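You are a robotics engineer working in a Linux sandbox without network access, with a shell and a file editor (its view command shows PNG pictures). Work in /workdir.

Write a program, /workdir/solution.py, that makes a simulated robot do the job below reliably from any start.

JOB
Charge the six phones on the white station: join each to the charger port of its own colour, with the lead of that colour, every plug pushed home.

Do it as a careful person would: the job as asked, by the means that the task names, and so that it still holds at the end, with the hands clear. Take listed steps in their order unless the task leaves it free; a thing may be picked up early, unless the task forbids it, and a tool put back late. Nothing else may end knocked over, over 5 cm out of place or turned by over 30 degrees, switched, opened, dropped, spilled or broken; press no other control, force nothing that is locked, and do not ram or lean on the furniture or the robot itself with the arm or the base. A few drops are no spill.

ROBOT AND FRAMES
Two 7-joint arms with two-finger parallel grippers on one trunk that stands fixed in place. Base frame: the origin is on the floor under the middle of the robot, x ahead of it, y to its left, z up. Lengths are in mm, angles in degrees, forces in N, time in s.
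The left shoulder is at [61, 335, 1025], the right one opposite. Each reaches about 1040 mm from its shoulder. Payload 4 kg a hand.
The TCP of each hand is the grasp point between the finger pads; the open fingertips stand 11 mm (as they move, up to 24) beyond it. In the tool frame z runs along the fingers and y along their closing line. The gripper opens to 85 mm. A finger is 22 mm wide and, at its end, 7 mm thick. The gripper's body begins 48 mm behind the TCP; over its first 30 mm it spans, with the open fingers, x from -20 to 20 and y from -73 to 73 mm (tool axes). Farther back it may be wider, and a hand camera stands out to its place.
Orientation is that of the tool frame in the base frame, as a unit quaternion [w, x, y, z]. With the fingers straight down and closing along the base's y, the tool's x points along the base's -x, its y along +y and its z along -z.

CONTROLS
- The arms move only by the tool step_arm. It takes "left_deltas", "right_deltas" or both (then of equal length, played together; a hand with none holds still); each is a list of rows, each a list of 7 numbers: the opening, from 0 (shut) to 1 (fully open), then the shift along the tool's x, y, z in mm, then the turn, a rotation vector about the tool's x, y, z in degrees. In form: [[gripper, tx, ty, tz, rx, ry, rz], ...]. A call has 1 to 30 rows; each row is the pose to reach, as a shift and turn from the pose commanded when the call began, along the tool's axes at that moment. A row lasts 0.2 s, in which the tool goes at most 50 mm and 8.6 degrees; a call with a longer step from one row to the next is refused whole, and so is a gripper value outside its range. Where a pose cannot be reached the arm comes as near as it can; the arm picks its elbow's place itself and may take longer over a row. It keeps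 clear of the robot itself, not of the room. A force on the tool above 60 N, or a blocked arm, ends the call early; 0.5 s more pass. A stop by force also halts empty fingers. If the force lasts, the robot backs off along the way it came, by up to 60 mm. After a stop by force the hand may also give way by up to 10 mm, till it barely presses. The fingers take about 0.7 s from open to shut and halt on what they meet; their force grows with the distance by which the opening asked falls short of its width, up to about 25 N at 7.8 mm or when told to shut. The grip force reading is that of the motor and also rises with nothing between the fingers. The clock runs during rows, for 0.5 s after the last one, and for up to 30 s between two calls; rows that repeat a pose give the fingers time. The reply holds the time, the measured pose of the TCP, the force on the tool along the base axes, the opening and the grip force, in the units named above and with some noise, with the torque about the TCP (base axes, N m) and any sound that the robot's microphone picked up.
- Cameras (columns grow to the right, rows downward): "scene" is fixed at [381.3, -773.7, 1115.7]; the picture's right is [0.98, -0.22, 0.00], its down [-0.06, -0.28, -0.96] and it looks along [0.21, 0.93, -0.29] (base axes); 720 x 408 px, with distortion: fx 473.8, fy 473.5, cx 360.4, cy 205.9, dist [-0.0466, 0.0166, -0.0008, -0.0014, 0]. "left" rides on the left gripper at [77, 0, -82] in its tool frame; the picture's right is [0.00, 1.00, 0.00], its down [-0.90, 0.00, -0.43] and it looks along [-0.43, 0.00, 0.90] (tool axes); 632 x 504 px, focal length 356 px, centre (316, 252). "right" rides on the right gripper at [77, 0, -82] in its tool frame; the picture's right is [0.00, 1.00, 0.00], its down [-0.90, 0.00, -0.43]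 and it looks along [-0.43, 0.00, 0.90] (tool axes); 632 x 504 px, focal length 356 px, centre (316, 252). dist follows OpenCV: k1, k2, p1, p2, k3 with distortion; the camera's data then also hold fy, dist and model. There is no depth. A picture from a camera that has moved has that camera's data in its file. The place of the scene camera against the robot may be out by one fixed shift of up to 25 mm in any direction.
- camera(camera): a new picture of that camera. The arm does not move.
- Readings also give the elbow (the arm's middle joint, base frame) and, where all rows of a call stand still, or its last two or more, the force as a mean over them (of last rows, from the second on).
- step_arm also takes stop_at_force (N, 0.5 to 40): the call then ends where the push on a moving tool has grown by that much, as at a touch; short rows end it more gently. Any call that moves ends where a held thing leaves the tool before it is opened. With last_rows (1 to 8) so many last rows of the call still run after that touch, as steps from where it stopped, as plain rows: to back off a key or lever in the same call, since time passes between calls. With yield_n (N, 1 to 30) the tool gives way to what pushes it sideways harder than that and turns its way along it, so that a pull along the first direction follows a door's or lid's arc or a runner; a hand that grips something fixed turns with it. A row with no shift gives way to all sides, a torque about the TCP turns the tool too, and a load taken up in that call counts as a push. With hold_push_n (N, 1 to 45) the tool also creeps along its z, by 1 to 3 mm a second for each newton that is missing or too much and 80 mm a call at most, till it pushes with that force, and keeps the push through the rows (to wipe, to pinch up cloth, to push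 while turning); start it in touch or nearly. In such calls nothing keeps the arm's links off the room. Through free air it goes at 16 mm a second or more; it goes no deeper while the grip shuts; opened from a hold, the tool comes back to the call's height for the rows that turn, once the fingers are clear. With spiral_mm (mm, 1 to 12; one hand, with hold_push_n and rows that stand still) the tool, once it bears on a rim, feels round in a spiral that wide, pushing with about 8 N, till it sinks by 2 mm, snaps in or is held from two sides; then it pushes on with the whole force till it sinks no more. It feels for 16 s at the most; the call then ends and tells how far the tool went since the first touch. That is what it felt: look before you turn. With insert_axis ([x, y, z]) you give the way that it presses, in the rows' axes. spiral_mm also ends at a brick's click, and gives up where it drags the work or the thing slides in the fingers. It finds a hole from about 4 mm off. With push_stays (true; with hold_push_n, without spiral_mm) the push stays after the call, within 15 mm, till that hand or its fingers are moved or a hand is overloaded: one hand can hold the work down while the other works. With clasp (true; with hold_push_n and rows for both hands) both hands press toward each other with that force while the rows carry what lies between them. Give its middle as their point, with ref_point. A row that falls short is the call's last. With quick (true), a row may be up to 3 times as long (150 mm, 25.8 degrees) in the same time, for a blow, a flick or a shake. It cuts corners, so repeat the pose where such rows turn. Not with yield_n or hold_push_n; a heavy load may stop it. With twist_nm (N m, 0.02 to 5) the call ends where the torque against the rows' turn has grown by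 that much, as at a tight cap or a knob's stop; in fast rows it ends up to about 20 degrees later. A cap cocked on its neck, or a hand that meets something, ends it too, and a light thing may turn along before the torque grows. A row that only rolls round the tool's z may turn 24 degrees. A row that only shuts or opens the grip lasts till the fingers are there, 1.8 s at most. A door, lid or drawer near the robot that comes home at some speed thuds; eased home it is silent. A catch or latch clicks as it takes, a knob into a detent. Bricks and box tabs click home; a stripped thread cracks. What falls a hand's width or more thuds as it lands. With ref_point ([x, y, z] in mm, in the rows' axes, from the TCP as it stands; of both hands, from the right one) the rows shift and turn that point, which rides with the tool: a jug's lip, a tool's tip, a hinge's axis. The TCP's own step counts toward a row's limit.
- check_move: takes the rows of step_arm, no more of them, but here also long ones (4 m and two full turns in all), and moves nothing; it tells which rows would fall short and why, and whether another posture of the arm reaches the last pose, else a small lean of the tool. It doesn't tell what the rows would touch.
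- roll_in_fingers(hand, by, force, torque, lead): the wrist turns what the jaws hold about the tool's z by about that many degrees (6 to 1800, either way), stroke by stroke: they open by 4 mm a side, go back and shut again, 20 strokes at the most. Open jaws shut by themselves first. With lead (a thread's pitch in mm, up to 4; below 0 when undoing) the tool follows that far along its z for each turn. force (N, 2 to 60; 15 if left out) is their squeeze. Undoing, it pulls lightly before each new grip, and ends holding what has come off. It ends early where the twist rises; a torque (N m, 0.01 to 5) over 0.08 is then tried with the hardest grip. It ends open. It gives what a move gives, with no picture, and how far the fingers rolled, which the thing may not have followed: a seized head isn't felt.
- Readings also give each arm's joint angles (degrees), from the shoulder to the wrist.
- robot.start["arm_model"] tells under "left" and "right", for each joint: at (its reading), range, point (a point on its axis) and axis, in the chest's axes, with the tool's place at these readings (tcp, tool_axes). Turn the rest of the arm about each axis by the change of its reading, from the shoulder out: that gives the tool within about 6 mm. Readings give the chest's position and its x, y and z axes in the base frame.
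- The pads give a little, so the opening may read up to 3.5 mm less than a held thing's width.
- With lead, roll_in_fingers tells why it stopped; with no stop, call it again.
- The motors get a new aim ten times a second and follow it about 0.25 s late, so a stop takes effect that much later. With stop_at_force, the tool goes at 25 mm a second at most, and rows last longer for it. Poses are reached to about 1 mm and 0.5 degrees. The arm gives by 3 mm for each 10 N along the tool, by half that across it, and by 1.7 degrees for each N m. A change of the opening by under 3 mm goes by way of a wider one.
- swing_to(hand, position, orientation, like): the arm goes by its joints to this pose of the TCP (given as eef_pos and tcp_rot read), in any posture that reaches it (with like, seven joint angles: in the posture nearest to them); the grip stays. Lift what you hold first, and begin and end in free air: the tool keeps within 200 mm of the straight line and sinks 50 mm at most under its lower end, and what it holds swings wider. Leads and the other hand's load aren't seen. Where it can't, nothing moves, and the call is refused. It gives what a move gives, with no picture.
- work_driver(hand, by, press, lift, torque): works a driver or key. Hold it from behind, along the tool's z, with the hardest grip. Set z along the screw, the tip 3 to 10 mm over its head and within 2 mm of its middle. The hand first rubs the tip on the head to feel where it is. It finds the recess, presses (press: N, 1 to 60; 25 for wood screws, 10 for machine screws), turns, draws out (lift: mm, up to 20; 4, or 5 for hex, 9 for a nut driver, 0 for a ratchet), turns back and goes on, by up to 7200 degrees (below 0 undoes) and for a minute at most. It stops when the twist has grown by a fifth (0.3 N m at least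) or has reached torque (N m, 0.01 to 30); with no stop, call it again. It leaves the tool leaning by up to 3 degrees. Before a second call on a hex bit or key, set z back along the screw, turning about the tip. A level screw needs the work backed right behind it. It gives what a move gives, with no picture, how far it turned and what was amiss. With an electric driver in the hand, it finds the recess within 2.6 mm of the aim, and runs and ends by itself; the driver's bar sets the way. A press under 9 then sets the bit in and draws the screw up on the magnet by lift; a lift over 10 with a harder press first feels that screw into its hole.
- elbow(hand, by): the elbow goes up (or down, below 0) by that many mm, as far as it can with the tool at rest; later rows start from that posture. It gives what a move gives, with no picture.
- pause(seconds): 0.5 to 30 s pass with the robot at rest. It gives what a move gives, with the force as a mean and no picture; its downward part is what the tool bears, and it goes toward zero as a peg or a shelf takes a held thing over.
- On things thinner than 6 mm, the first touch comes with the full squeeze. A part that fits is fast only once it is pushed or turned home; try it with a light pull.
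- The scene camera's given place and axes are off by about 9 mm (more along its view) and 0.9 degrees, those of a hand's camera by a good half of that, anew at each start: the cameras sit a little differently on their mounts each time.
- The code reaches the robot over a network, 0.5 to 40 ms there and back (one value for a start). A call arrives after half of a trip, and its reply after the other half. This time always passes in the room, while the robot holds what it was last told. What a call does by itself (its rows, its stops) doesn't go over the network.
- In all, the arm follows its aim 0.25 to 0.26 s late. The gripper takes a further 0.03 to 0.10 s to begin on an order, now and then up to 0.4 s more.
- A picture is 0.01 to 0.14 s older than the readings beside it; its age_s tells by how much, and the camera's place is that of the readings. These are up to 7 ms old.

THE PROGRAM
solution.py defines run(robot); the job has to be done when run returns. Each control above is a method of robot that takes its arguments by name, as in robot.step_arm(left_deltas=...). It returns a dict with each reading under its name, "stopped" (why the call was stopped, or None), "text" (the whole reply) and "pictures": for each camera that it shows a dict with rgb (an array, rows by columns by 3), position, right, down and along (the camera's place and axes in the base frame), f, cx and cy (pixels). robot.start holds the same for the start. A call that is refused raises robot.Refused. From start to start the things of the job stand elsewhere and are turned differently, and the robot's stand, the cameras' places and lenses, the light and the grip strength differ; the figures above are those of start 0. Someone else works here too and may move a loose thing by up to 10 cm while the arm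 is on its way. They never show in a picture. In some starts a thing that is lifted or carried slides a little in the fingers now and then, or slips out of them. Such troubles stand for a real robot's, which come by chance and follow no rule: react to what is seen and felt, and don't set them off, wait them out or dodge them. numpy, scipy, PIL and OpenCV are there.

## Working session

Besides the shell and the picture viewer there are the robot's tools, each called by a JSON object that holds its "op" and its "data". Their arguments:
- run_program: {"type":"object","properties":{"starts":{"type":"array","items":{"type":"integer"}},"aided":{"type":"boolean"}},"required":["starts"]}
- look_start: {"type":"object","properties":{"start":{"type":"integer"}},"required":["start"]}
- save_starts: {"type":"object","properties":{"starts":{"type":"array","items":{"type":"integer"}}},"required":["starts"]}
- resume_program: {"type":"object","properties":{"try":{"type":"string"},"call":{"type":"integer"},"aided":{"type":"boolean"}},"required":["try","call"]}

Start 0 reads:
t: 0.0
left_eef_pos: [431.6, 158.6, 1131.6]
left_tcp_rot: [0.0, 0.0, 1.0, 0.0]
left_force: [0.5, 0.6, -0.4]
left_wrist_torque: [0.0, 0.04, 0.02]
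left_width: 85.3
left_gripper_force: 0.1
left_joint angles: [10.3, 14.2, -19.5, 75.3, 4.7, 91.3, 150.8]
left_elbow: [158.5, 318.3, 1434.2]
right_eef_pos: [444.5, -312.8, 1041.5]
right_tcp_rot: [0.0, 0.001, 1.0, 0.0]
right_force: [0.4, 1.0, -0.3]
right_wrist_torque: [-0.03, -0.02, -0.02]
right_width: 85.1
right_gripper_force: 0.1
right_joint angles: [-49.2, 38.3, -90.4, 93.1, 38.3, 87.8, 136.9]
right_elbow: [215.6, -530.9, 1361.8]
chest position: [0.1, -0.1, 1024.7]
chest axes: [[1.0, -0.0002, 0.0], [0.0002, 1.0, 0.0], [0.0, 0.0, 1.0]]
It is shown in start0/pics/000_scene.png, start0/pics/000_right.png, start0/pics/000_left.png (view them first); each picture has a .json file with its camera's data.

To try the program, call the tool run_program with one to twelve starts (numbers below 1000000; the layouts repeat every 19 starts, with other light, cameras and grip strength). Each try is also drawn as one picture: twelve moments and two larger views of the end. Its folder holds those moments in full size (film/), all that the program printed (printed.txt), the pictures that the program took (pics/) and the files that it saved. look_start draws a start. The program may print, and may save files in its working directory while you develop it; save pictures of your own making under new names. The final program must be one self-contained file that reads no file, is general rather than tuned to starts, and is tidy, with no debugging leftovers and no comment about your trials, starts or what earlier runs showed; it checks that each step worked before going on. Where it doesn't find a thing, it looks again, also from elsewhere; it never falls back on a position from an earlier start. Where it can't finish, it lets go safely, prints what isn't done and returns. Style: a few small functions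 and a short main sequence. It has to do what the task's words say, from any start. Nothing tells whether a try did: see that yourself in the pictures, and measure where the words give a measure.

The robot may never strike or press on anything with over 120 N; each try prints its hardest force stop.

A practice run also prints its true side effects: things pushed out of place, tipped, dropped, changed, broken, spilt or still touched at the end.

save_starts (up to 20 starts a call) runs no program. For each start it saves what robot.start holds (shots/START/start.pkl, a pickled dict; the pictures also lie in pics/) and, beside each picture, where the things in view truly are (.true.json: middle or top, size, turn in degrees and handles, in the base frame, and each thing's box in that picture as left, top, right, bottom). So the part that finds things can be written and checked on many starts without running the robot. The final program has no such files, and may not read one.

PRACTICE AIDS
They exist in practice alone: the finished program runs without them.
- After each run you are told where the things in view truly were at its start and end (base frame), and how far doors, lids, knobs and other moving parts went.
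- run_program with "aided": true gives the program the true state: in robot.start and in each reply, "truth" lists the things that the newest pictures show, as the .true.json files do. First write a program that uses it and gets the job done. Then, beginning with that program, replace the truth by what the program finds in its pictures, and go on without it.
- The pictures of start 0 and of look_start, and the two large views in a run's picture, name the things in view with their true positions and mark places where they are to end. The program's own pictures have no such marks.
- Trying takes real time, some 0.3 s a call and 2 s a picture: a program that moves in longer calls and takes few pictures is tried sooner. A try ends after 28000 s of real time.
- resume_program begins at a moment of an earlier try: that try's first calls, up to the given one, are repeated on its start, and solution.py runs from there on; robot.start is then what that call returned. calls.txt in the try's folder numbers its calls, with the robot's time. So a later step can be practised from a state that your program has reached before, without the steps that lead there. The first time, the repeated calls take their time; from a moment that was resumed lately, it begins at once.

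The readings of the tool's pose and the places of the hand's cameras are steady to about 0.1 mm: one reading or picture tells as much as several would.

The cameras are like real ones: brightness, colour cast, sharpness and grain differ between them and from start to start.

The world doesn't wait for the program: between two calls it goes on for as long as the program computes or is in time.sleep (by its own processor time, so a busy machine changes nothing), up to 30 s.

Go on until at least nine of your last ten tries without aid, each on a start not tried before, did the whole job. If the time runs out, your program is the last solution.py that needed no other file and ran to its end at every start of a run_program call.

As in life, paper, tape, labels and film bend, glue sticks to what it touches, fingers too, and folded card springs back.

```bash
cd /workdir; ls -laR . | head -50; cat start0/pics/*.json; nproc; free -g; python3 -c "import cv2, scipy, numpy; print(cv2.__version__, scipy.__version__, numpy.__version__)"
```

```text
.:
total 16
drwxr-xr-x  4 agent agent 4096 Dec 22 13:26 .
drwxr-xr-x 22 root  root  4096 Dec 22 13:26 ..
drwxr-xr-x  2 agent agent 4096 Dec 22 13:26 pics
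drwxr-xr-x  3 agent agent 4096 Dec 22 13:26 start0

./pics:
total 8
drwxr-xr-x 2 agent agent 4096 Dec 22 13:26 .
drwxr-xr-x 4 agent agent 4096 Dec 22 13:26 ..

./start0:
total 12
drwxr-xr-x 3 agent agent 4096 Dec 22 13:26 .
drwxr-xr-x 4 agent agent 4096 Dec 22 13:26 ..
drwxr-xr-x 2 agent agent 4096 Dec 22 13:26 pics

./start0/pics:
total 1152
drwxr-xr-x 2 agent agent   4096 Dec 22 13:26 .
drwxr-xr-x 3 agent agent   4096 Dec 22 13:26 ..
-rw-r--r-- 1 agent agent    193 Jan  1  1970 000_left.json
-rw-r--r-- 1 agent agent 384031 Jan  1  1970 000_left.png
-rw-r--r-- 1 agent agent    193 Jan  1  1970 000_right.json
-rw-r--r-- 1 agent agent 373465 Jan  1  1970 000_right.png
-rw-r--r-- 1 agent agent    276 Jan  1  1970 000_scene.json
-rw-r--r-- 1 agent agent 395609 Jan  1  1970 000_scene.png
{"position": [355.1, 158.3, 1213.3], "right": [0.0006, 1.0, 0.0005], "down": [0.9023, -0.0008, 0.4312], "along": [0.4312, 0.0002, -0.9023], "f": 356.2, "cx": 316.0, "cy": 252.0, "age_s": 0.029}{"position": [367.1, -313.2, 1123.5], "right": [0.0012, 1.0, 0.0003], "down": [0.902, -0.0012, 0.4318], "along": [0.4318, -0.0002, -0.902], "f": 356.2, "cx": 316.0, "cy": 252.0, "age_s": 0.023}{"position": [381.3, -773.7, 1115.7], "right": [0.9752, -0.2212, 0.0], "down": [-0.0641, -0.2825, -0.9571], "along": [0.2117, 0.9334, -0.2897], "f": 473.8, "cx": 360.4, "cy": 205.9, "fy": 473.5, "dist": [-0.0466, 0.0166, -0.0008, -0.0014, 0], "model": "radial", "age_s": 0.02}2
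               total        used        free      shared  buff/cache   available
Mem:               3           0           3           0           0           3
Swap:              0           0           0
4.12.0 1.16.1 2.3.5
```

View /workdir/start0/pics/000_scene.png

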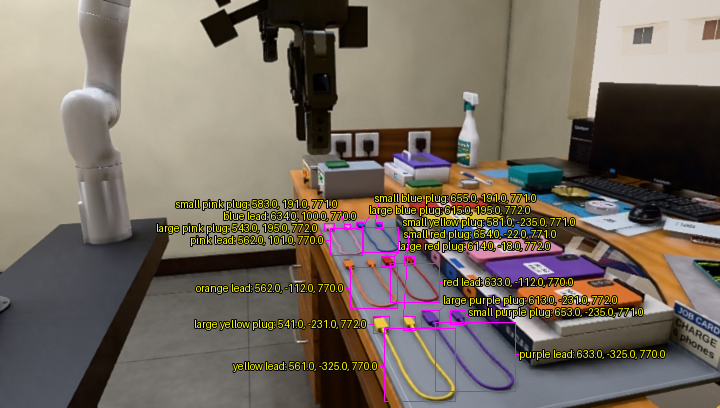

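View /workdir/start0/pics/000_right.png

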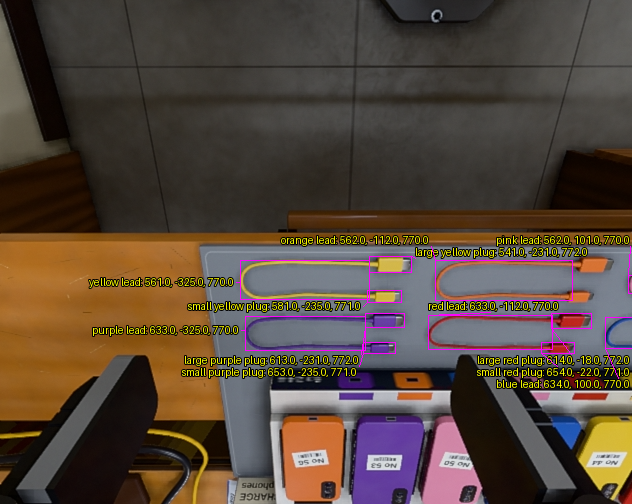

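View /workdir/start0/pics/000_left.png

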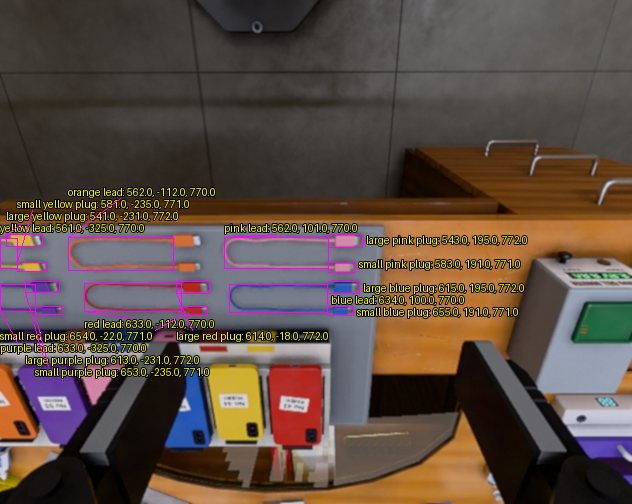

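{"op": "save_starts", "data": {"starts": [0,1,2,3,4,5,6,7,8,9,10,11,12,13,14,15,16,17,18]}}

```text
shots/0: start.pkl, pics/000_scene.true.json, pics/000_right.true.json, pics/000_left.true.json
shots/1: start.pkl, pics/000_scene.true.json, pics/000_right.true.json, pics/000_left.true.json
shots/2: start.pkl, pics/000_scene.true.json, pics/000_right.true.json, pics/000_left.true.json
shots/3: start.pkl, pics/000_scene.true.json, pics/000_right.true.json, pics/000_left.true.json
shots/4: start.pkl, pics/000_scene.true.json, pics/000_right.true.json, pics/000_left.true.json
shots/5: start.pkl, pics/000_scene.true.json, pics/000_right.true.json, pics/000_left.true.json
shots/6: start.pkl, pics/000_scene.true.json, pics/000_right.true.json, pics/000_left.true.json
shots/7: start.pkl, pics/000_scene.true.json, pics/000_right.true.json, pics/000_left.true.json
shots/8: start.pkl, pics/000_scene.true.json, pics/000_right.true.json, pics/000_left.true.json
shots/9: start.pkl, pics/000_scene.true.json, pics/000_right.true.json, pics/000_left.true.json
shots/10: start.pkl, pics/000_scene.true.json, pics/000_right.true.json, pics/000_left.true.json
shots/11: start.pkl, pics/000_scene.true.json, pics/000_right.true.json, pics/000_left.true.json
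shots/12: start.pkl, pics/000_scene.true.json, pics/000_right.true.json, pics/000_left.true.json
shots/13: start.pkl, pics/000_scene.true.json, pics/000_right.true.json, pics/000_left.true.json
shots/14: start.pkl, pics/000_scene.true.json, pics/000_right.true.json, pics/000_left.true.json
shots/15: start.pkl, pics/000_scene.true.json, pics/000_right.true.json, pics/000_left.true.json
shots/16: start.pkl, pics/000_scene.true.json, pics/000_right.true.json, pics/000_left.true.json
shots/17: start.pkl, pics/000_scene.true.json, pics/000_right.true.json, pics/000_left.true.json
shots/18: start.pkl, pics/000_scene.true.json, pics/000_right.true.json, pics/000_left.true.json
```

```bash
cd /workdir; ls shots/0 shots/0/pics; python3 -c "
import json,pickle
for c in ['scene','right','left']:
    d=json.load(open(f'shots/0/pics/000_{c}.true.json'))
    print(c, type(d))
    for x in (d if isinstance(d,list) else d.items()): print(x)
s=pickle.load(open('shots/0/start.pkl','rb'))
for k,v in s.items():
    if k!='pictures': print(k,v)
"
```

```text
shots/0:
pics
start.pkl

shots/0/pics:
000_left.json
000_left.png
000_left.true.json
000_right.json
000_right.png
000_right.true.json
000_scene.json
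000_scene.png
000_scene.true.json
scene <class 'dict'>
('time_s', 0.0)
('things', [{'name': 'red lead', 'centre': [633.0, -112.0, 770.0], 'corners': [[646.0, -171.0, 770.0], [654.0, -40.0, 771.0], [614.0, -39.0, 772.0], [618.0, -168.0, 770.0]], 'top_z': 772.0, 'box': [390, 263, 439, 302]}, {'name': 'large red plug', 'centre': [614.0, -18.0, 772.0], 'size': [16.0, 8.0, 44.0], 'yaw': 0.0, 'tilt': 90, 'foot_top_z': [768.0, 776.0], 'box': [381, 256, 394, 266]}, {'name': 'small red plug', 'centre': [654.0, -22.0, 771.0], 'size': [12.0, 7.0, 38.0], 'yaw': 0.0, 'tilt': 90, 'foot_top_z': [768.0, 775.0], 'box': [404, 256, 414, 265]}, {'name': 'yellow lead', 'centre': [561.0, -325.0, 770.0], 'corners': [[579.0, -383.0, 770.0], [581.0, -252.0, 771.0], [541.0, -252.0, 772.0], [548.0, -383.0, 770.0]], 'top_z': 772.0, 'box': [384, 328, 455, 401]}, {'name': 'large yellow plug', 'centre': [541.0, -231.0, 772.0], 'size': [16.0, 8.0, 44.0], 'yaw': 0.0, 'tilt': 90, 'foot_top_z': [768.0, 776.0], 'box': [373, 316, 389, 333]}, {'name': 'small yellow plug', 'centre': [581.0, -235.0, 771.0], 'size': [12.0, 7.0, 38.0], 'yaw': 0.0, 'tilt': 90, 'foot_top_z': [768.0, 775.0], 'box': [403, 316, 415, 330]}, {'name': 'blue lead', 'centre': [634.0, 100.0, 770.0], 'corners': [[649.0, 40.0, 770.0], [655.0, 173.0, 771.0], [615.0, 174.0, 772.0], [618.0, 39.0, 770.0]], 'top_z': 772.0, 'box': [363, 227, 398, 252]}, {'name': 'large blue plug', 'centre': [615.0, 195.0, 772.0], 'size': [16.0, 8.0, 44.0], 'yaw': 0.0, 'tilt': 90, 'foot_top_z': [768.0, 776.0], 'box': [356, 222, 365, 229]}, {'name': 'small blue plug', 'centre': [655.0, 191.0, 771.0], 'size': [12.0, 7.0, 38.0], 'yaw': 0.0, 'tilt': 90, 'foot_top_z': [768.0, 775.0], 'box': [375, 222, 382, 228]}, {'name': 'pink lead', 'centre': [562.0, 101.0, 770.0], 'corners':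 [[577.0, 40.0, 770.0], [583.0, 174.0, 771.0], [543.0, 174.0, 772.0], [546.0, 39.0, 770.0]], 'top_z': 772.0, 'box': [330, 228, 362, 255]}, {'name': 'large pink plug', 'centre': [543.0, 195.0, 772.0], 'size': [16.0, 8.0, 44.0], 'yaw': 0.0, 'tilt': 90, 'foot_top_z': [768.0, 776.0], 'box': [324, 223, 334, 231]}, {'name': 'small pink plug', 'centre': [583.0, 191.0, 771.0], 'size': [12.0, 7.0, 38.0], 'yaw': 0.0, 'tilt': 90, 'foot_top_z': [768.0, 775.0], 'box': [344, 224, 350, 229]}, {'name': 'purple lead', 'centre': [633.0, -325.0, 770.0], 'corners': [[651.0, -383.0, 770.0], [653.0, -253.0, 771.0], [613.0, -252.0, 772.0], [620.0, -384.0, 770.0]], 'top_z': 772.0, 'box': [435, 322, 515, 391]}, {'name': 'large purple plug', 'centre': [613.0, -231.0, 772.0], 'size': [16.0, 8.0, 44.0], 'yaw': 0.0, 'tilt': 90, 'foot_top_z': [768.0, 776.0], 'box': [421, 310, 439, 327]}, {'name': 'small purple plug', 'centre': [653.0, -235.0, 771.0], 'size': [12.0, 7.0, 38.0], 'yaw': 0.0, 'tilt': 90, 'foot_top_z': [768.0, 775.0], 'box': [450, 310, 465, 324]}, {'name': 'orange lead', 'centre': [562.0, -112.0, 770.0], 'corners': [[580.0, -170.0, 770.0], [582.0, -39.0, 771.0], [542.0, -39.0, 772.0], [549.0, -170.0, 770.0]], 'top_z': 772.0, 'box': [350, 267, 397, 308]}])
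right <class 'dict'>
('time_s', 0.0)
('things', [{'name': 'red lead', 'centre': [633.0, -112.0, 770.0], 'corners': [[646.0, -171.0, 770.0], [654.0, -40.0, 771.0], [614.0, -39.0, 772.0], [618.0, -168.0, 770.0]], 'top_z': 772.0, 'box': [428, 315, 552, 349]}, {'name': 'large red plug', 'centre': [614.0, -18.0, 772.0], 'size': [16.0, 8.0, 44.0], 'yaw': 0.0, 'tilt': 90, 'foot_top_z': [768.0, 776.0], 'box': [551, 313, 591, 328]}, {'name': 'small red plug', 'centre': [654.0, -22.0, 771.0], 'size': [12.0, 7.0, 38.0], 'yaw': 0.0, 'tilt': 90, 'foot_top_z': [768.0, 775.0], 'box': [541, 342, 574, 353]}, {'name': 'yellow lead', 'centre': [561.0, -325.0, 770.0], 'corners': [[579.0, -383.0, 770.0], [581.0, -252.0, 771.0], [541.0, -252.0, 772.0], [548.0, -383.0, 770.0]], 'top_z': 772.0, 'box': [240, 260, 369, 299]}, {'name': 'large yellow plug', 'centre': [541.0, -231.0, 772.0], 'size': [16.0, 8.0, 44.0], 'yaw': 0.0, 'tilt': 90, 'foot_top_z': [768.0, 776.0], 'box': [369, 256, 411, 272]}, {'name': 'small yellow plug', 'centre': [581.0, -235.0, 771.0], 'size': [12.0, 7.0, 38.0], 'yaw': 0.0, 'tilt': 90, 'foot_top_z': [768.0, 775.0], 'box': [367, 290, 401, 302]}, {'name': 'blue lead', 'centre': [634.0, 100.0, 770.0], 'corners': [[649.0, 40.0, 770.0], [655.0, 173.0, 771.0], [615.0, 174.0, 772.0], [618.0, 39.0, 770.0]], 'top_z': 772.0, 'box': [605, 317, 632, 348]}, {'name': 'large blue plug', 'centre': [615.0, 195.0, 772.0], 'size': [16.0, 8.0, 44.0], 'yaw': 0.0, 'tilt': 90, 'foot_top_z': [768.0, 776.0]}, {'name': 'small blue plug', 'centre': [655.0, 191.0, 771.0], 'size': [12.0, 7.0, 38.0], 'yaw': 0.0, 'tilt': 90, 'foot_top_z': [768.0, 775.0]}, {'name': 'pink lead', 'centre': [562.0, 101.0, 770.0], 'corners': [[577.0, 40.0, 770.0], [583.0, 174.0, 771.0], [543.0, 174.0, 772.0], [546.0, 39.0,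 770.0]], 'top_z': 772.0, 'box': [628, 275, 632, 293]}, {'name': 'large pink plug', 'centre': [543.0, 195.0, 772.0], 'size': [16.0, 8.0, 44.0], 'yaw': 0.0, 'tilt': 90, 'foot_top_z': [768.0, 776.0]}, {'name': 'small pink plug', 'centre': [583.0, 191.0, 771.0], 'size': [12.0, 7.0, 38.0], 'yaw': 0.0, 'tilt': 90, 'foot_top_z': [768.0, 775.0]}, {'name': 'purple lead', 'centre': [633.0, -325.0, 770.0], 'corners': [[651.0, -383.0, 770.0], [653.0, -253.0, 771.0], [613.0, -252.0, 772.0], [620.0, -384.0, 770.0]], 'top_z': 772.0, 'box': [245, 316, 365, 350]}, {'name': 'large purple plug', 'centre': [613.0, -231.0, 772.0], 'size': [16.0, 8.0, 44.0], 'yaw': 0.0, 'tilt': 90, 'foot_top_z': [768.0, 776.0], 'box': [365, 313, 404, 327]}, {'name': 'small purple plug', 'centre': [653.0, -235.0, 771.0], 'size': [12.0, 7.0, 38.0], 'yaw': 0.0, 'tilt': 90, 'foot_top_z': [768.0, 775.0], 'box': [363, 342, 395, 353]}, {'name': 'orange lead', 'centre': [562.0, -112.0, 770.0], 'corners': [[580.0, -170.0, 770.0], [582.0, -39.0, 771.0], [542.0, -39.0, 772.0], [549.0, -170.0, 770.0]], 'top_z': 772.0, 'box': [435, 260, 572, 300]}])
left <class 'dict'>
('time_s', 0.0)
('things', [{'name': 'red lead', 'centre': [633.0, -112.0, 770.0], 'corners': [[646.0, -171.0, 770.0], [654.0, -40.0, 771.0], [614.0, -39.0, 772.0], [618.0, -168.0, 770.0]], 'top_z': 772.0, 'box': [84, 283, 181, 311]}, {'name': 'large red plug', 'centre': [614.0, -18.0, 772.0], 'size': [16.0, 8.0, 44.0], 'yaw': 0.0, 'tilt': 90, 'foot_top_z': [768.0, 776.0], 'box': [176, 281, 209, 293]}, {'name': 'small red plug', 'centre': [654.0, -22.0, 771.0], 'size': [12.0, 7.0, 38.0], 'yaw': 0.0, 'tilt': 90, 'foot_top_z': [768.0, 775.0], 'box': [181, 306, 207, 315]}, {'name': 'yellow lead', 'centre': [561.0, -325.0, 770.0], 'corners': [[579.0, -383.0, 770.0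], [581.0, -252.0, 771.0], [541.0, -252.0, 772.0], [548.0, -383.0, 770.0]], 'top_z': 772.0, 'box': [0, 238, 17, 268]}, {'name': 'large yellow plug', 'centre': [541.0, -231.0, 772.0], 'size': [16.0, 8.0, 44.0], 'yaw': 0.0, 'tilt': 90, 'foot_top_z': [768.0, 776.0], 'box': [6, 234, 42, 246]}, {'name': 'small yellow plug', 'centre': [581.0, -235.0, 771.0], 'size': [12.0, 7.0, 38.0], 'yaw': 0.0, 'tilt': 90, 'foot_top_z': [768.0, 775.0], 'box': [17, 262, 47, 271]}, {'name': 'blue lead', 'centre': [634.0, 100.0, 770.0], 'corners': [[649.0, 40.0, 770.0], [655.0, 173.0, 771.0], [615.0, 174.0, 772.0], [618.0, 39.0, 770.0]], 'top_z': 772.0, 'box': [229, 284, 327, 312]}, {'name': 'large blue plug', 'centre': [615.0, 195.0, 772.0], 'size': [16.0, 8.0, 44.0], 'yaw': 0.0, 'tilt': 90, 'foot_top_z': [768.0, 776.0], 'box': [327, 281, 359, 293]}, {'name': 'small blue plug', 'centre': [655.0, 191.0, 771.0], 'size': [12.0, 7.0, 38.0], 'yaw': 0.0, 'tilt': 90, 'foot_top_z': [768.0, 775.0], 'box': [327, 306, 353, 315]}, {'name': 'pink lead', 'centre': [562.0, 101.0, 770.0], 'corners': [[577.0, 40.0, 770.0], [583.0, 174.0, 771.0], [543.0, 174.0, 772.0], [546.0, 39.0, 770.0]], 'top_z': 772.0, 'box': [224, 237, 328, 268]}, {'name': 'large pink plug', 'centre': [543.0, 195.0, 772.0], 'size': [16.0, 8.0, 44.0], 'yaw': 0.0, 'tilt': 90, 'foot_top_z': [768.0, 776.0], 'box': [328, 234, 362, 247]}, {'name': 'small pink plug', 'centre': [583.0, 191.0, 771.0], 'size': [12.0, 7.0, 38.0], 'yaw': 0.0, 'tilt': 90, 'foot_top_z': [768.0, 775.0], 'box': [328, 262, 355, 272]}, {'name': 'purple lead', 'centre': [633.0, -325.0, 770.0], 'corners': [[651.0, -383.0, 770.0], [653.0, -253.0, 771.0], [613.0, -252.0, 772.0], [620.0, -384.0, 770.0]], 'top_z': 772.0, 'box': [0, 284, 35, 311]}, {'name': 'large purple plug', 'centre':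 [613.0, -231.0, 772.0], 'size': [16.0, 8.0, 44.0], 'yaw': 0.0, 'tilt': 90, 'foot_top_z': [768.0, 776.0], 'box': [25, 281, 59, 292]}, {'name': 'small purple plug', 'centre': [653.0, -235.0, 771.0], 'size': [12.0, 7.0, 38.0], 'yaw': 0.0, 'tilt': 90, 'foot_top_z': [768.0, 775.0], 'box': [35, 306, 62, 314]}, {'name': 'orange lead', 'centre': [562.0, -112.0, 770.0], 'corners': [[580.0, -170.0, 770.0], [582.0, -39.0, 771.0], [542.0, -39.0, 772.0], [549.0, -170.0, 770.0]], 'top_z': 772.0, 'box': [68, 237, 173, 270]}])
stopped None
text t: 0.0
left_eef_pos: [431.6, 158.6, 1131.6]
left_tcp_rot: [0.0, 0.0, 1.0, 0.0]
left_force: [0.5, 0.6, -0.4]
left_wrist_torque: [0.0, 0.04, 0.02]
left_width: 85.3
left_gripper_force: 0.1
left_joint angles: [10.3, 14.2, -19.5, 75.3, 4.7, 91.3, 150.8]
left_elbow: [158.5, 318.3, 1434.2]
right_eef_pos: [444.5, -312.8, 1041.5]
right_tcp_rot: [0.0, 0.001, 1.0, 0.0]
right_force: [0.4, 1.0, -0.3]
right_wrist_torque: [-0.03, -0.02, -0.02]
right_width: 85.1
right_gripper_force: 0.1
right_joint angles: [-49.2, 38.3, -90.4, 93.1, 38.3, 87.8, 136.9]
right_elbow: [215.6, -530.9, 1361.8]
chest position: [0.1, -0.1, 1024.7]
chest axes: [[1.0, -0.0002, 0.0], [0.0002, 1.0, 0.0], [0.0, 0.0, 1.0]]
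t 0.0
left_eef_pos [431.6, 158.6, 1131.6]
left_tcp_rot [0.0, 0.0, 1.0, 0.0]
left_force [0.5, 0.6, -0.4]
left_wrist_torque [0.0, 0.04, 0.02]
left_width 85.3
left_gripper_force 0.1
left_joint angles [10.3, 14.2, -19.5, 75.3, 4.7, 91.3, 150.8]
left_elbow [158.5, 318.3, 1434.2]
right_eef_pos [444.5, -312.8, 1041.5]
right_tcp_rot [0.0, 0.001, 1.0, 0.0]
right_force [0.4, 1.0, -0.3]
right_wrist_torque [-0.03, -0.02, -0.02]
right_width 85.1
right_gripper_force 0.1
right_joint angles [-49.2, 38.3, -90.4, 93.1, 38.3, 87.8, 136.9]
right_elbow [215.6, -530.9, 1361.8]
chest position [0.1, -0.1, 1024.7]
chest axes [[1.0, -0.0002, 0.0], [0.0002, 1.0, 0.0], [0.0, 0.0, 1.0]]
arm_model {'left': {'at': [10.32, 14.18, -19.5, 75.25, 4.7, 91.34, 150.85], 'range': [[-175.0, 175.0], [-126.0, 126.0], [-175.0, 175.0], [2.0, 145.0], [-175.0, 175.0], [-117.0, 117.0], [-175.0, 175.0]], 'point': [[60.0, 330.0, -128.4], [61.0, 335.3, 0.0], [112.8, 332.3, 204.0], [160.4, 317.5, 408.5], [339.3, 210.5, 413.9], [431.7, 158.7, 416.3], [431.6, 158.6, 248.9]], 'axis': [[0.0, 0.0, -1.0], [0.1791, 0.9838, 0.0], [0.2411, -0.0439, 0.9695], [0.4873, 0.8694, -0.0818], [0.873, -0.4871, 0.0234], [0.4872, 0.8733, 0.0], [0.0, 0.0, -1.0]], 'slides': [False, False, False, False, False, False, False], 'tcp': [431.6, 158.6, 106.8], 'tool_axes': [[-1.0, 0.0001, 0.0], [0.0001, 1.0, 0.0], [0.0, 0.0, -1.0]]}, 'right': {'at': [-49.17, 38.28, -90.36, 93.07, 38.32, 87.78, 136.94], 'range': [[-175.0, 175.0], [-126.0, 126.0], [-175.0, 175.0], [2.0, 145.0], [-175.0, 175.0], [-117.0, 117.0], [-175.0, 175.0]], 'point': [[60.0, -330.0, -128.4], [55.9, -333.5, 0.0], [136.3, -436.3, 165.2], [218.2, -531.1, 334.3], [367.2, -385.3, 330.3], [444.5, -312.9, 326.2], [444.5, -312.8, 158.8]], 'axis': [[0.0, 0.0, 1.0], [0.7566, 0.6539, 0.0], [-0.405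, 0.4687, -0.785], [-0.5181, 0.5898, 0.6194], [-0.7306, -0.6817, 0.0381], [-0.6822, 0.7312, -0.0002], [-0.0006, -0.0002, 1.0]], 'slides': [False, False, False, False, False, False, False], 'tcp': [444.6, -312.7, 16.7], 'tool_axes': [[-1.0, 0.0007, -0.0006], [0.0007, 1.0, 0.0002], [0.0006, 0.0002, -1.0]]}}
```

```bash
cd /workdir; cat > mont.py <<'E'
import pickle,numpy as np,cv2,json
from PIL import Image
for c in ['scene','right','left']:
  for part in range(2):
    ims=[]
    for i in range(part*9,part*9+9):
        s=pickle.load(open(f'shots/{i}/start.pkl','rb'))
        im=s['pictures'][c]['rgb'].copy()
        if c=='scene': im=cv2.resize(im,(720,408))
        cv2.putText(im,str(i),(5,25),0,1,(255,255,0),2)
        ims.append(im)
    Image.fromarray(np.vstack([np.hstack(ims[k:k+3]) for k in (0,3,6)])).save(f'/tmp/m_{c}{part}.png')
for i in range(19):
    s=pickle.load(open(f'shots/{i}/start.pkl','rb'))
    th={}
    for c in ['scene','right','left']:
        for t in json.load(open(f'shots/{i}/pics/000_{c}.true.json'))['things']: th[t['name']]=t
    print(i,s['left_eef_pos'],s['right_eef_pos'],s['left_tcp_rot'],s['chest position'],[ (p['rgb'].shape,p['f']) for p in s['pictures'].values()], s['pictures']['scene']['position'])
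    print('   ',[(n.split()[1],t['centre'],t['yaw']) for n,t in th.items() if n.startswith('large')], [n for n in th if 'plug' not in n and 'lead' not in n])
E
python3 mont.py
```

```text
0 [431.6, 158.6, 1131.6] [444.5, -312.8, 1041.5] [0.0, 0.0, 1.0, 0.0] [0.1, -0.1, 1024.7] [((408, 720, 3), 473.8), ((504, 632, 3), 356.2), ((504, 632, 3), 356.2)] [ 381.3 -773.7 1115.7]
    [('red', [614.0, -18.0, 772.0], 0.0), ('yellow', [541.0, -231.0, 772.0], 0.0), ('blue', [615.0, 195.0, 772.0], 0.0), ('pink', [543.0, 195.0, 772.0], 0.0), ('purple', [613.0, -231.0, 772.0], 0.0)] []
1 [431.1, 160.2, 1053.6] [415.7, -196.2, 1071.9] [0.0, 0.0, 1.0, 0.0] [0.0, -0.1, 1024.7] [((408, 720, 3), 453.7), ((504, 632, 3), 356.2), ((504, 632, 3), 356.2)] [ 306.3 -639.2 1258.3]
    [('red', [625.0, 44.0, 772.0], 0.0), ('yellow', [553.0, -169.0, 772.0], 0.0), ('blue', [625.0, 257.0, 772.0], 0.0), ('pink', [553.0, 257.0, 772.0], 0.0), ('purple', [625.0, -169.0, 772.0], 0.0)] []
2 [442.7, 123.2, 1096.6] [491.2, -357.1, 1077.8] [0.0, 0.0, 1.0, 0.0] [0.1, 0.0, 1024.9] [((408, 720, 3), 525.5), ((504, 632, 3), 356.2), ((504, 632, 3), 356.2)] [ 130.4 -717.6 1062.9]
    [('red', [564.0, -19.0, 772.0], 0.0), ('yellow', [494.0, -233.0, 772.0], 0.0), ('blue', [563.0, 194.0, 772.0], 0.0), ('pink', [491.0, 193.0, 772.0], 0.0), ('purple', [566.0, -232.0, 772.0], 0.0)] []
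3 [514.8, 175.0, 1040.9] [441.7, -317.0, 1041.3] [0.0, -0.001, 1.0, 0.0] [-0.1, -0.1, 1024.7] [((408, 720, 3), 463.1), ((504, 632, 3), 356.2), ((504, 632, 3), 356.2)] [ 506.7 -784.7 1132. ]
    [('red', [615.0, -16.0, 772.0], 1.0), ('yellow', [545.0, -230.0, 772.0], 1.0), ('blue', [613.0, 197.0, 772.0], 1.0), ('pink', [541.0, 196.0, 772.0], 1.0), ('purple', [617.0, -229.0, 772.0], 1.0)] []
4 [417.1, 193.7, 1084.6] [423.8, -178.3, 1067.1] [0.0, 0.0, 1.0, 0.0] [0.1, 0.1, 1024.9] [((408, 720, 3), 460.0), ((504, 632, 3), 356.2), ((504, 632, 3), 356.2)] [ 456.7 -676.  1175.1]
    [('red', [610.0, 79.0, 772.0], 0.0), ('yellow', [537.0, -134.0, 772.0], 0.0), ('blue', [610.0, 292.0, 772.0], 0.0), ('pink', [538.0, 292.0, 772.0], 0.0), ('purple', [609.0, -134.0, 772.0], 0.0)] []
5 [400.5, 225.8, 1103.8] [486.5, -242.4, 1069.9] [0.0, 0.0, 1.0, 0.0] [0.0, -0.0, 1025.0] [((408, 720, 3), 482.3), ((504, 632, 3), 356.2), ((504, 632, 3), 356.2)] [ 154.2  653.9 1172.9]
    [('red', [625.0, 94.0, 772.0], 0.0), ('yellow', [553.0, -119.0, 772.0], 0.0), ('blue', [625.0, 307.0, 772.0], 0.0), ('pink', [553.0, 307.0, 772.0], 0.0), ('purple', [625.0, -119.0, 772.0], 0.0)] []
6 [448.8, 100.5, 1055.9] [436.1, -422.5, 1027.0] [0.0, 0.0, 1.0, 0.0] [0.0, 0.0, 1024.8] [((408, 720, 3), 525.5), ((504, 632, 3), 356.2), ((504, 632, 3), 356.2)] [ 592.7 -870.9 1766.4]
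    [('red', [515.0, -78.0, 772.0], 0.0), ('yellow', [443.0, -291.0, 772.0], 0.0), ('blue', [515.0, 135.0, 772.0], 0.0), ('pink', [443.0, 135.0, 772.0], 0.0), ('purple', [515.0, -291.0, 772.0], 0.0)] []
7 [451.6, 86.6, 1086.4] [452.8, -300.3, 1043.4] [0.0, 0.0, 1.0, 0.0] [0.0, -0.0, 1024.8] [((408, 720, 3), 470.1), ((504, 632, 3), 356.2), ((504, 632, 3), 356.2)] [ 169.3 -711.8 1212.7]
    [('red', [518.0, -24.0, 772.0], 1.0), ('yellow', [449.0, -238.0, 772.0], 1.0), ('blue', [516.0, 189.0, 772.0], 1.0), ('pink', [444.0, 188.0, 772.0], 1.0), ('purple', [521.0, -237.0, 772.0], 1.0)] []
8 [490.8, 233.4, 1059.9] [430.9, -160.1, 1068.0] [0.0, 0.0, 1.0, 0.0] [-0.1, -0.0, 1024.7] [((408, 720, 3), 525.5), ((504, 632, 3), 356.2), ((504, 632, 3), 356.2)] [ 107.9 -560.1 1163.3]
    [('red', [525.0, 144.0, 772.0], 0.0), ('yellow', [453.0, -69.0, 772.0], 0.0), ('blue', [525.0, 357.0, 772.0], 0.0), ('pink', [453.0, 357.0, 772.0], 0.0), ('purple', [525.0, -69.0, 772.0], 0.0)] []
9 [416.8, 194.0, 1126.6] [436.8, -143.6, 1106.2] [0.0, 0.0, 1.0, 0.0] [-0.1, -0.0, 1024.7] [((408, 720, 3), 472.8), ((504, 632, 3), 356.2), ((504, 632, 3), 356.2)] [ 487.8 -661.6 1080. ]
    [('red', [611.0, 118.0, 772.0], 0.0), ('yellow', [538.0, -95.0, 772.0], 0.0), ('blue', [611.0, 331.0, 772.0], 0.0), ('pink', [539.0, 331.0, 772.0], 0.0), ('purple', [610.0, -95.0, 772.0], 0.0)] []
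10 [415.3, 196.6, 1106.0] [517.1, -166.7, 1031.1] [0.0, 0.0, 1.0, 0.0] [-0.0, 0.0, 1024.7] [((408, 720, 3), 525.5), ((504, 632, 3), 356.2), ((504, 632, 3), 356.2)] [ 155.1 -599.  1118.8]
    [('red', [575.0, 94.0, 772.0], 0.0), ('yellow', [503.0, -119.0, 772.0], 0.0), ('blue', [575.0, 307.0, 772.0], 0.0), ('pink', [503.0, 307.0, 772.0], 0.0), ('purple', [575.0, -119.0, 772.0], 0.0)] []
11 [448.3, 101.9, 1057.9] [429.0, -334.1, 1094.4] [0.0, 0.0, 1.0, 0.0] [-0.1, 0.0, 1024.9] [((408, 720, 3), 499.0), ((504, 632, 3), 356.2), ((504, 632, 3), 356.2)] [ 158.6 -705.5 1142.6]
    [('red', [625.0, -56.0, 772.0], 0.0), ('yellow', [553.0, -269.0, 772.0], 0.0), ('blue', [625.0, 157.0, 772.0], 0.0), ('pink', [553.0, 157.0, 772.0], 0.0), ('purple', [625.0, -269.0, 772.0], 0.0)] []
12 [420.9, 185.2, 1072.7] [472.5, -268.7, 1033.4] [0.0, 0.0, 1.0, 0.0] [-0.0, 0.1, 1024.9] [((408, 720, 3), 424.4), ((504, 632, 3), 356.2), ((504, 632, 3), 356.2)] [ 839.9 -352.8 1528.5]
    [('red', [575.0, 44.0, 772.0], 0.0), ('yellow', [503.0, -169.0, 772.0], 0.0), ('blue', [575.0, 257.0, 772.0], 0.0), ('pink', [503.0, 257.0, 772.0], 0.0), ('purple', [575.0, -169.0, 772.0], 0.0)] []
13 [448.9, 101.1, 1096.3] [455.3, -297.4, 1092.3] [0.0, 0.0, 1.0, 0.0] [0.1, -0.1, 1025.0] [((408, 720, 3), 466.3), ((504, 632, 3), 356.2), ((504, 632, 3), 356.2)] [ 806.7  -89.  1650. ]
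    [('red', [575.0, -6.0, 772.0], 0.0), ('yellow', [503.0, -219.0, 772.0], 0.0), ('blue', [575.0, 207.0, 772.0], 0.0), ('pink', [503.0, 207.0, 772.0], 0.0), ('purple', [575.0, -219.0, 772.0], 0.0)] []
14 [402.0, 222.9, 1093.5] [423.3, -179.5, 1106.7] [0.0, 0.0, 1.0, 0.0] [-0.0, -0.2, 1024.7] [((408, 720, 3), 499.8), ((504, 632, 3), 356.2), ((504, 632, 3), 356.2)] [ 211.9 -632.8 1089.6]
    [('red', [575.0, 94.0, 772.0], 0.0), ('yellow', [503.0, -119.0, 772.0], 0.0), ('blue', [575.0, 307.0, 772.0], 0.0), ('pink', [503.0, 307.0, 772.0], 0.0), ('purple', [575.0, -119.0, 772.0], 0.0)] []
15 [446.0, 109.9, 1033.3] [449.2, -306.2, 1077.1] [0.0, 0.001, 1.0, -0.001] [-0.1, -0.1, 1024.8] [((408, 720, 3), 525.5), ((504, 632, 3), 356.2), ((504, 632, 3), 356.2)] [  61.  -651.2 1068. ]
    [('red', [625.0, -56.0, 772.0], 0.0), ('yellow', [553.0, -269.0, 772.0], 0.0), ('blue', [625.0, 157.0, 772.0], 0.0), ('pink', [553.0, 157.0, 772.0], 0.0), ('purple', [625.0, -269.0, 772.0], 0.0)] []
16 [503.7, 203.8, 1033.4] [479.7, -255.6, 1034.5] [0.0, 0.0, 1.0, 0.0] [-0.1, -0.1, 1024.6] [((408, 720, 3), 483.7), ((504, 632, 3), 356.2), ((504, 632, 3), 356.2)] [ 769.1 -111.6 1653.8]
    [('red', [575.0, 44.0, 772.0], 0.0), ('yellow', [503.0, -169.0, 772.0], 0.0), ('blue', [575.0, 257.0, 772.0], 0.0), ('pink', [503.0, 257.0, 772.0], 0.0), ('purple', [575.0, -169.0, 772.0], 0.0)] []
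17 [439.7, 135.0, 1116.8] [415.2, -197.7, 1081.7] [0.0, 0.0, 1.0, 0.0] [0.1, -0.1, 1024.8] [((408, 720, 3), 525.5), ((504, 632, 3), 356.2), ((504, 632, 3), 356.2)] [ 714.8  -96.2 1682.6]
    [('red', [575.0, -6.0, 772.0], 0.0), ('yellow', [503.0, -219.0, 772.0], 0.0), ('blue', [575.0, 207.0, 772.0], 0.0), ('pink', [503.0, 207.0, 772.0], 0.0), ('purple', [575.0, -219.0, 772.0], 0.0)] []
18 [438.3, 138.8, 1085.9] [440.1, -318.6, 1098.5] [0.0, 0.0, 1.0, 0.0] [-0.0, -0.0, 1024.8] [((408, 720, 3), 501.9), ((504, 632, 3), 356.2), ((504, 632, 3), 356.2)] [ 225.5 -735.8 1060.2]
    [('red', [575.0, -6.0, 772.0], 0.0), ('yellow', [503.0, -219.0, 772.0], 0.0), ('blue', [575.0, 207.0, 772.0], 0.0), ('pink', [503.0, 207.0, 772.0], 0.0), ('purple', [575.0, -219.0, 772.0], 0.0)] []
```

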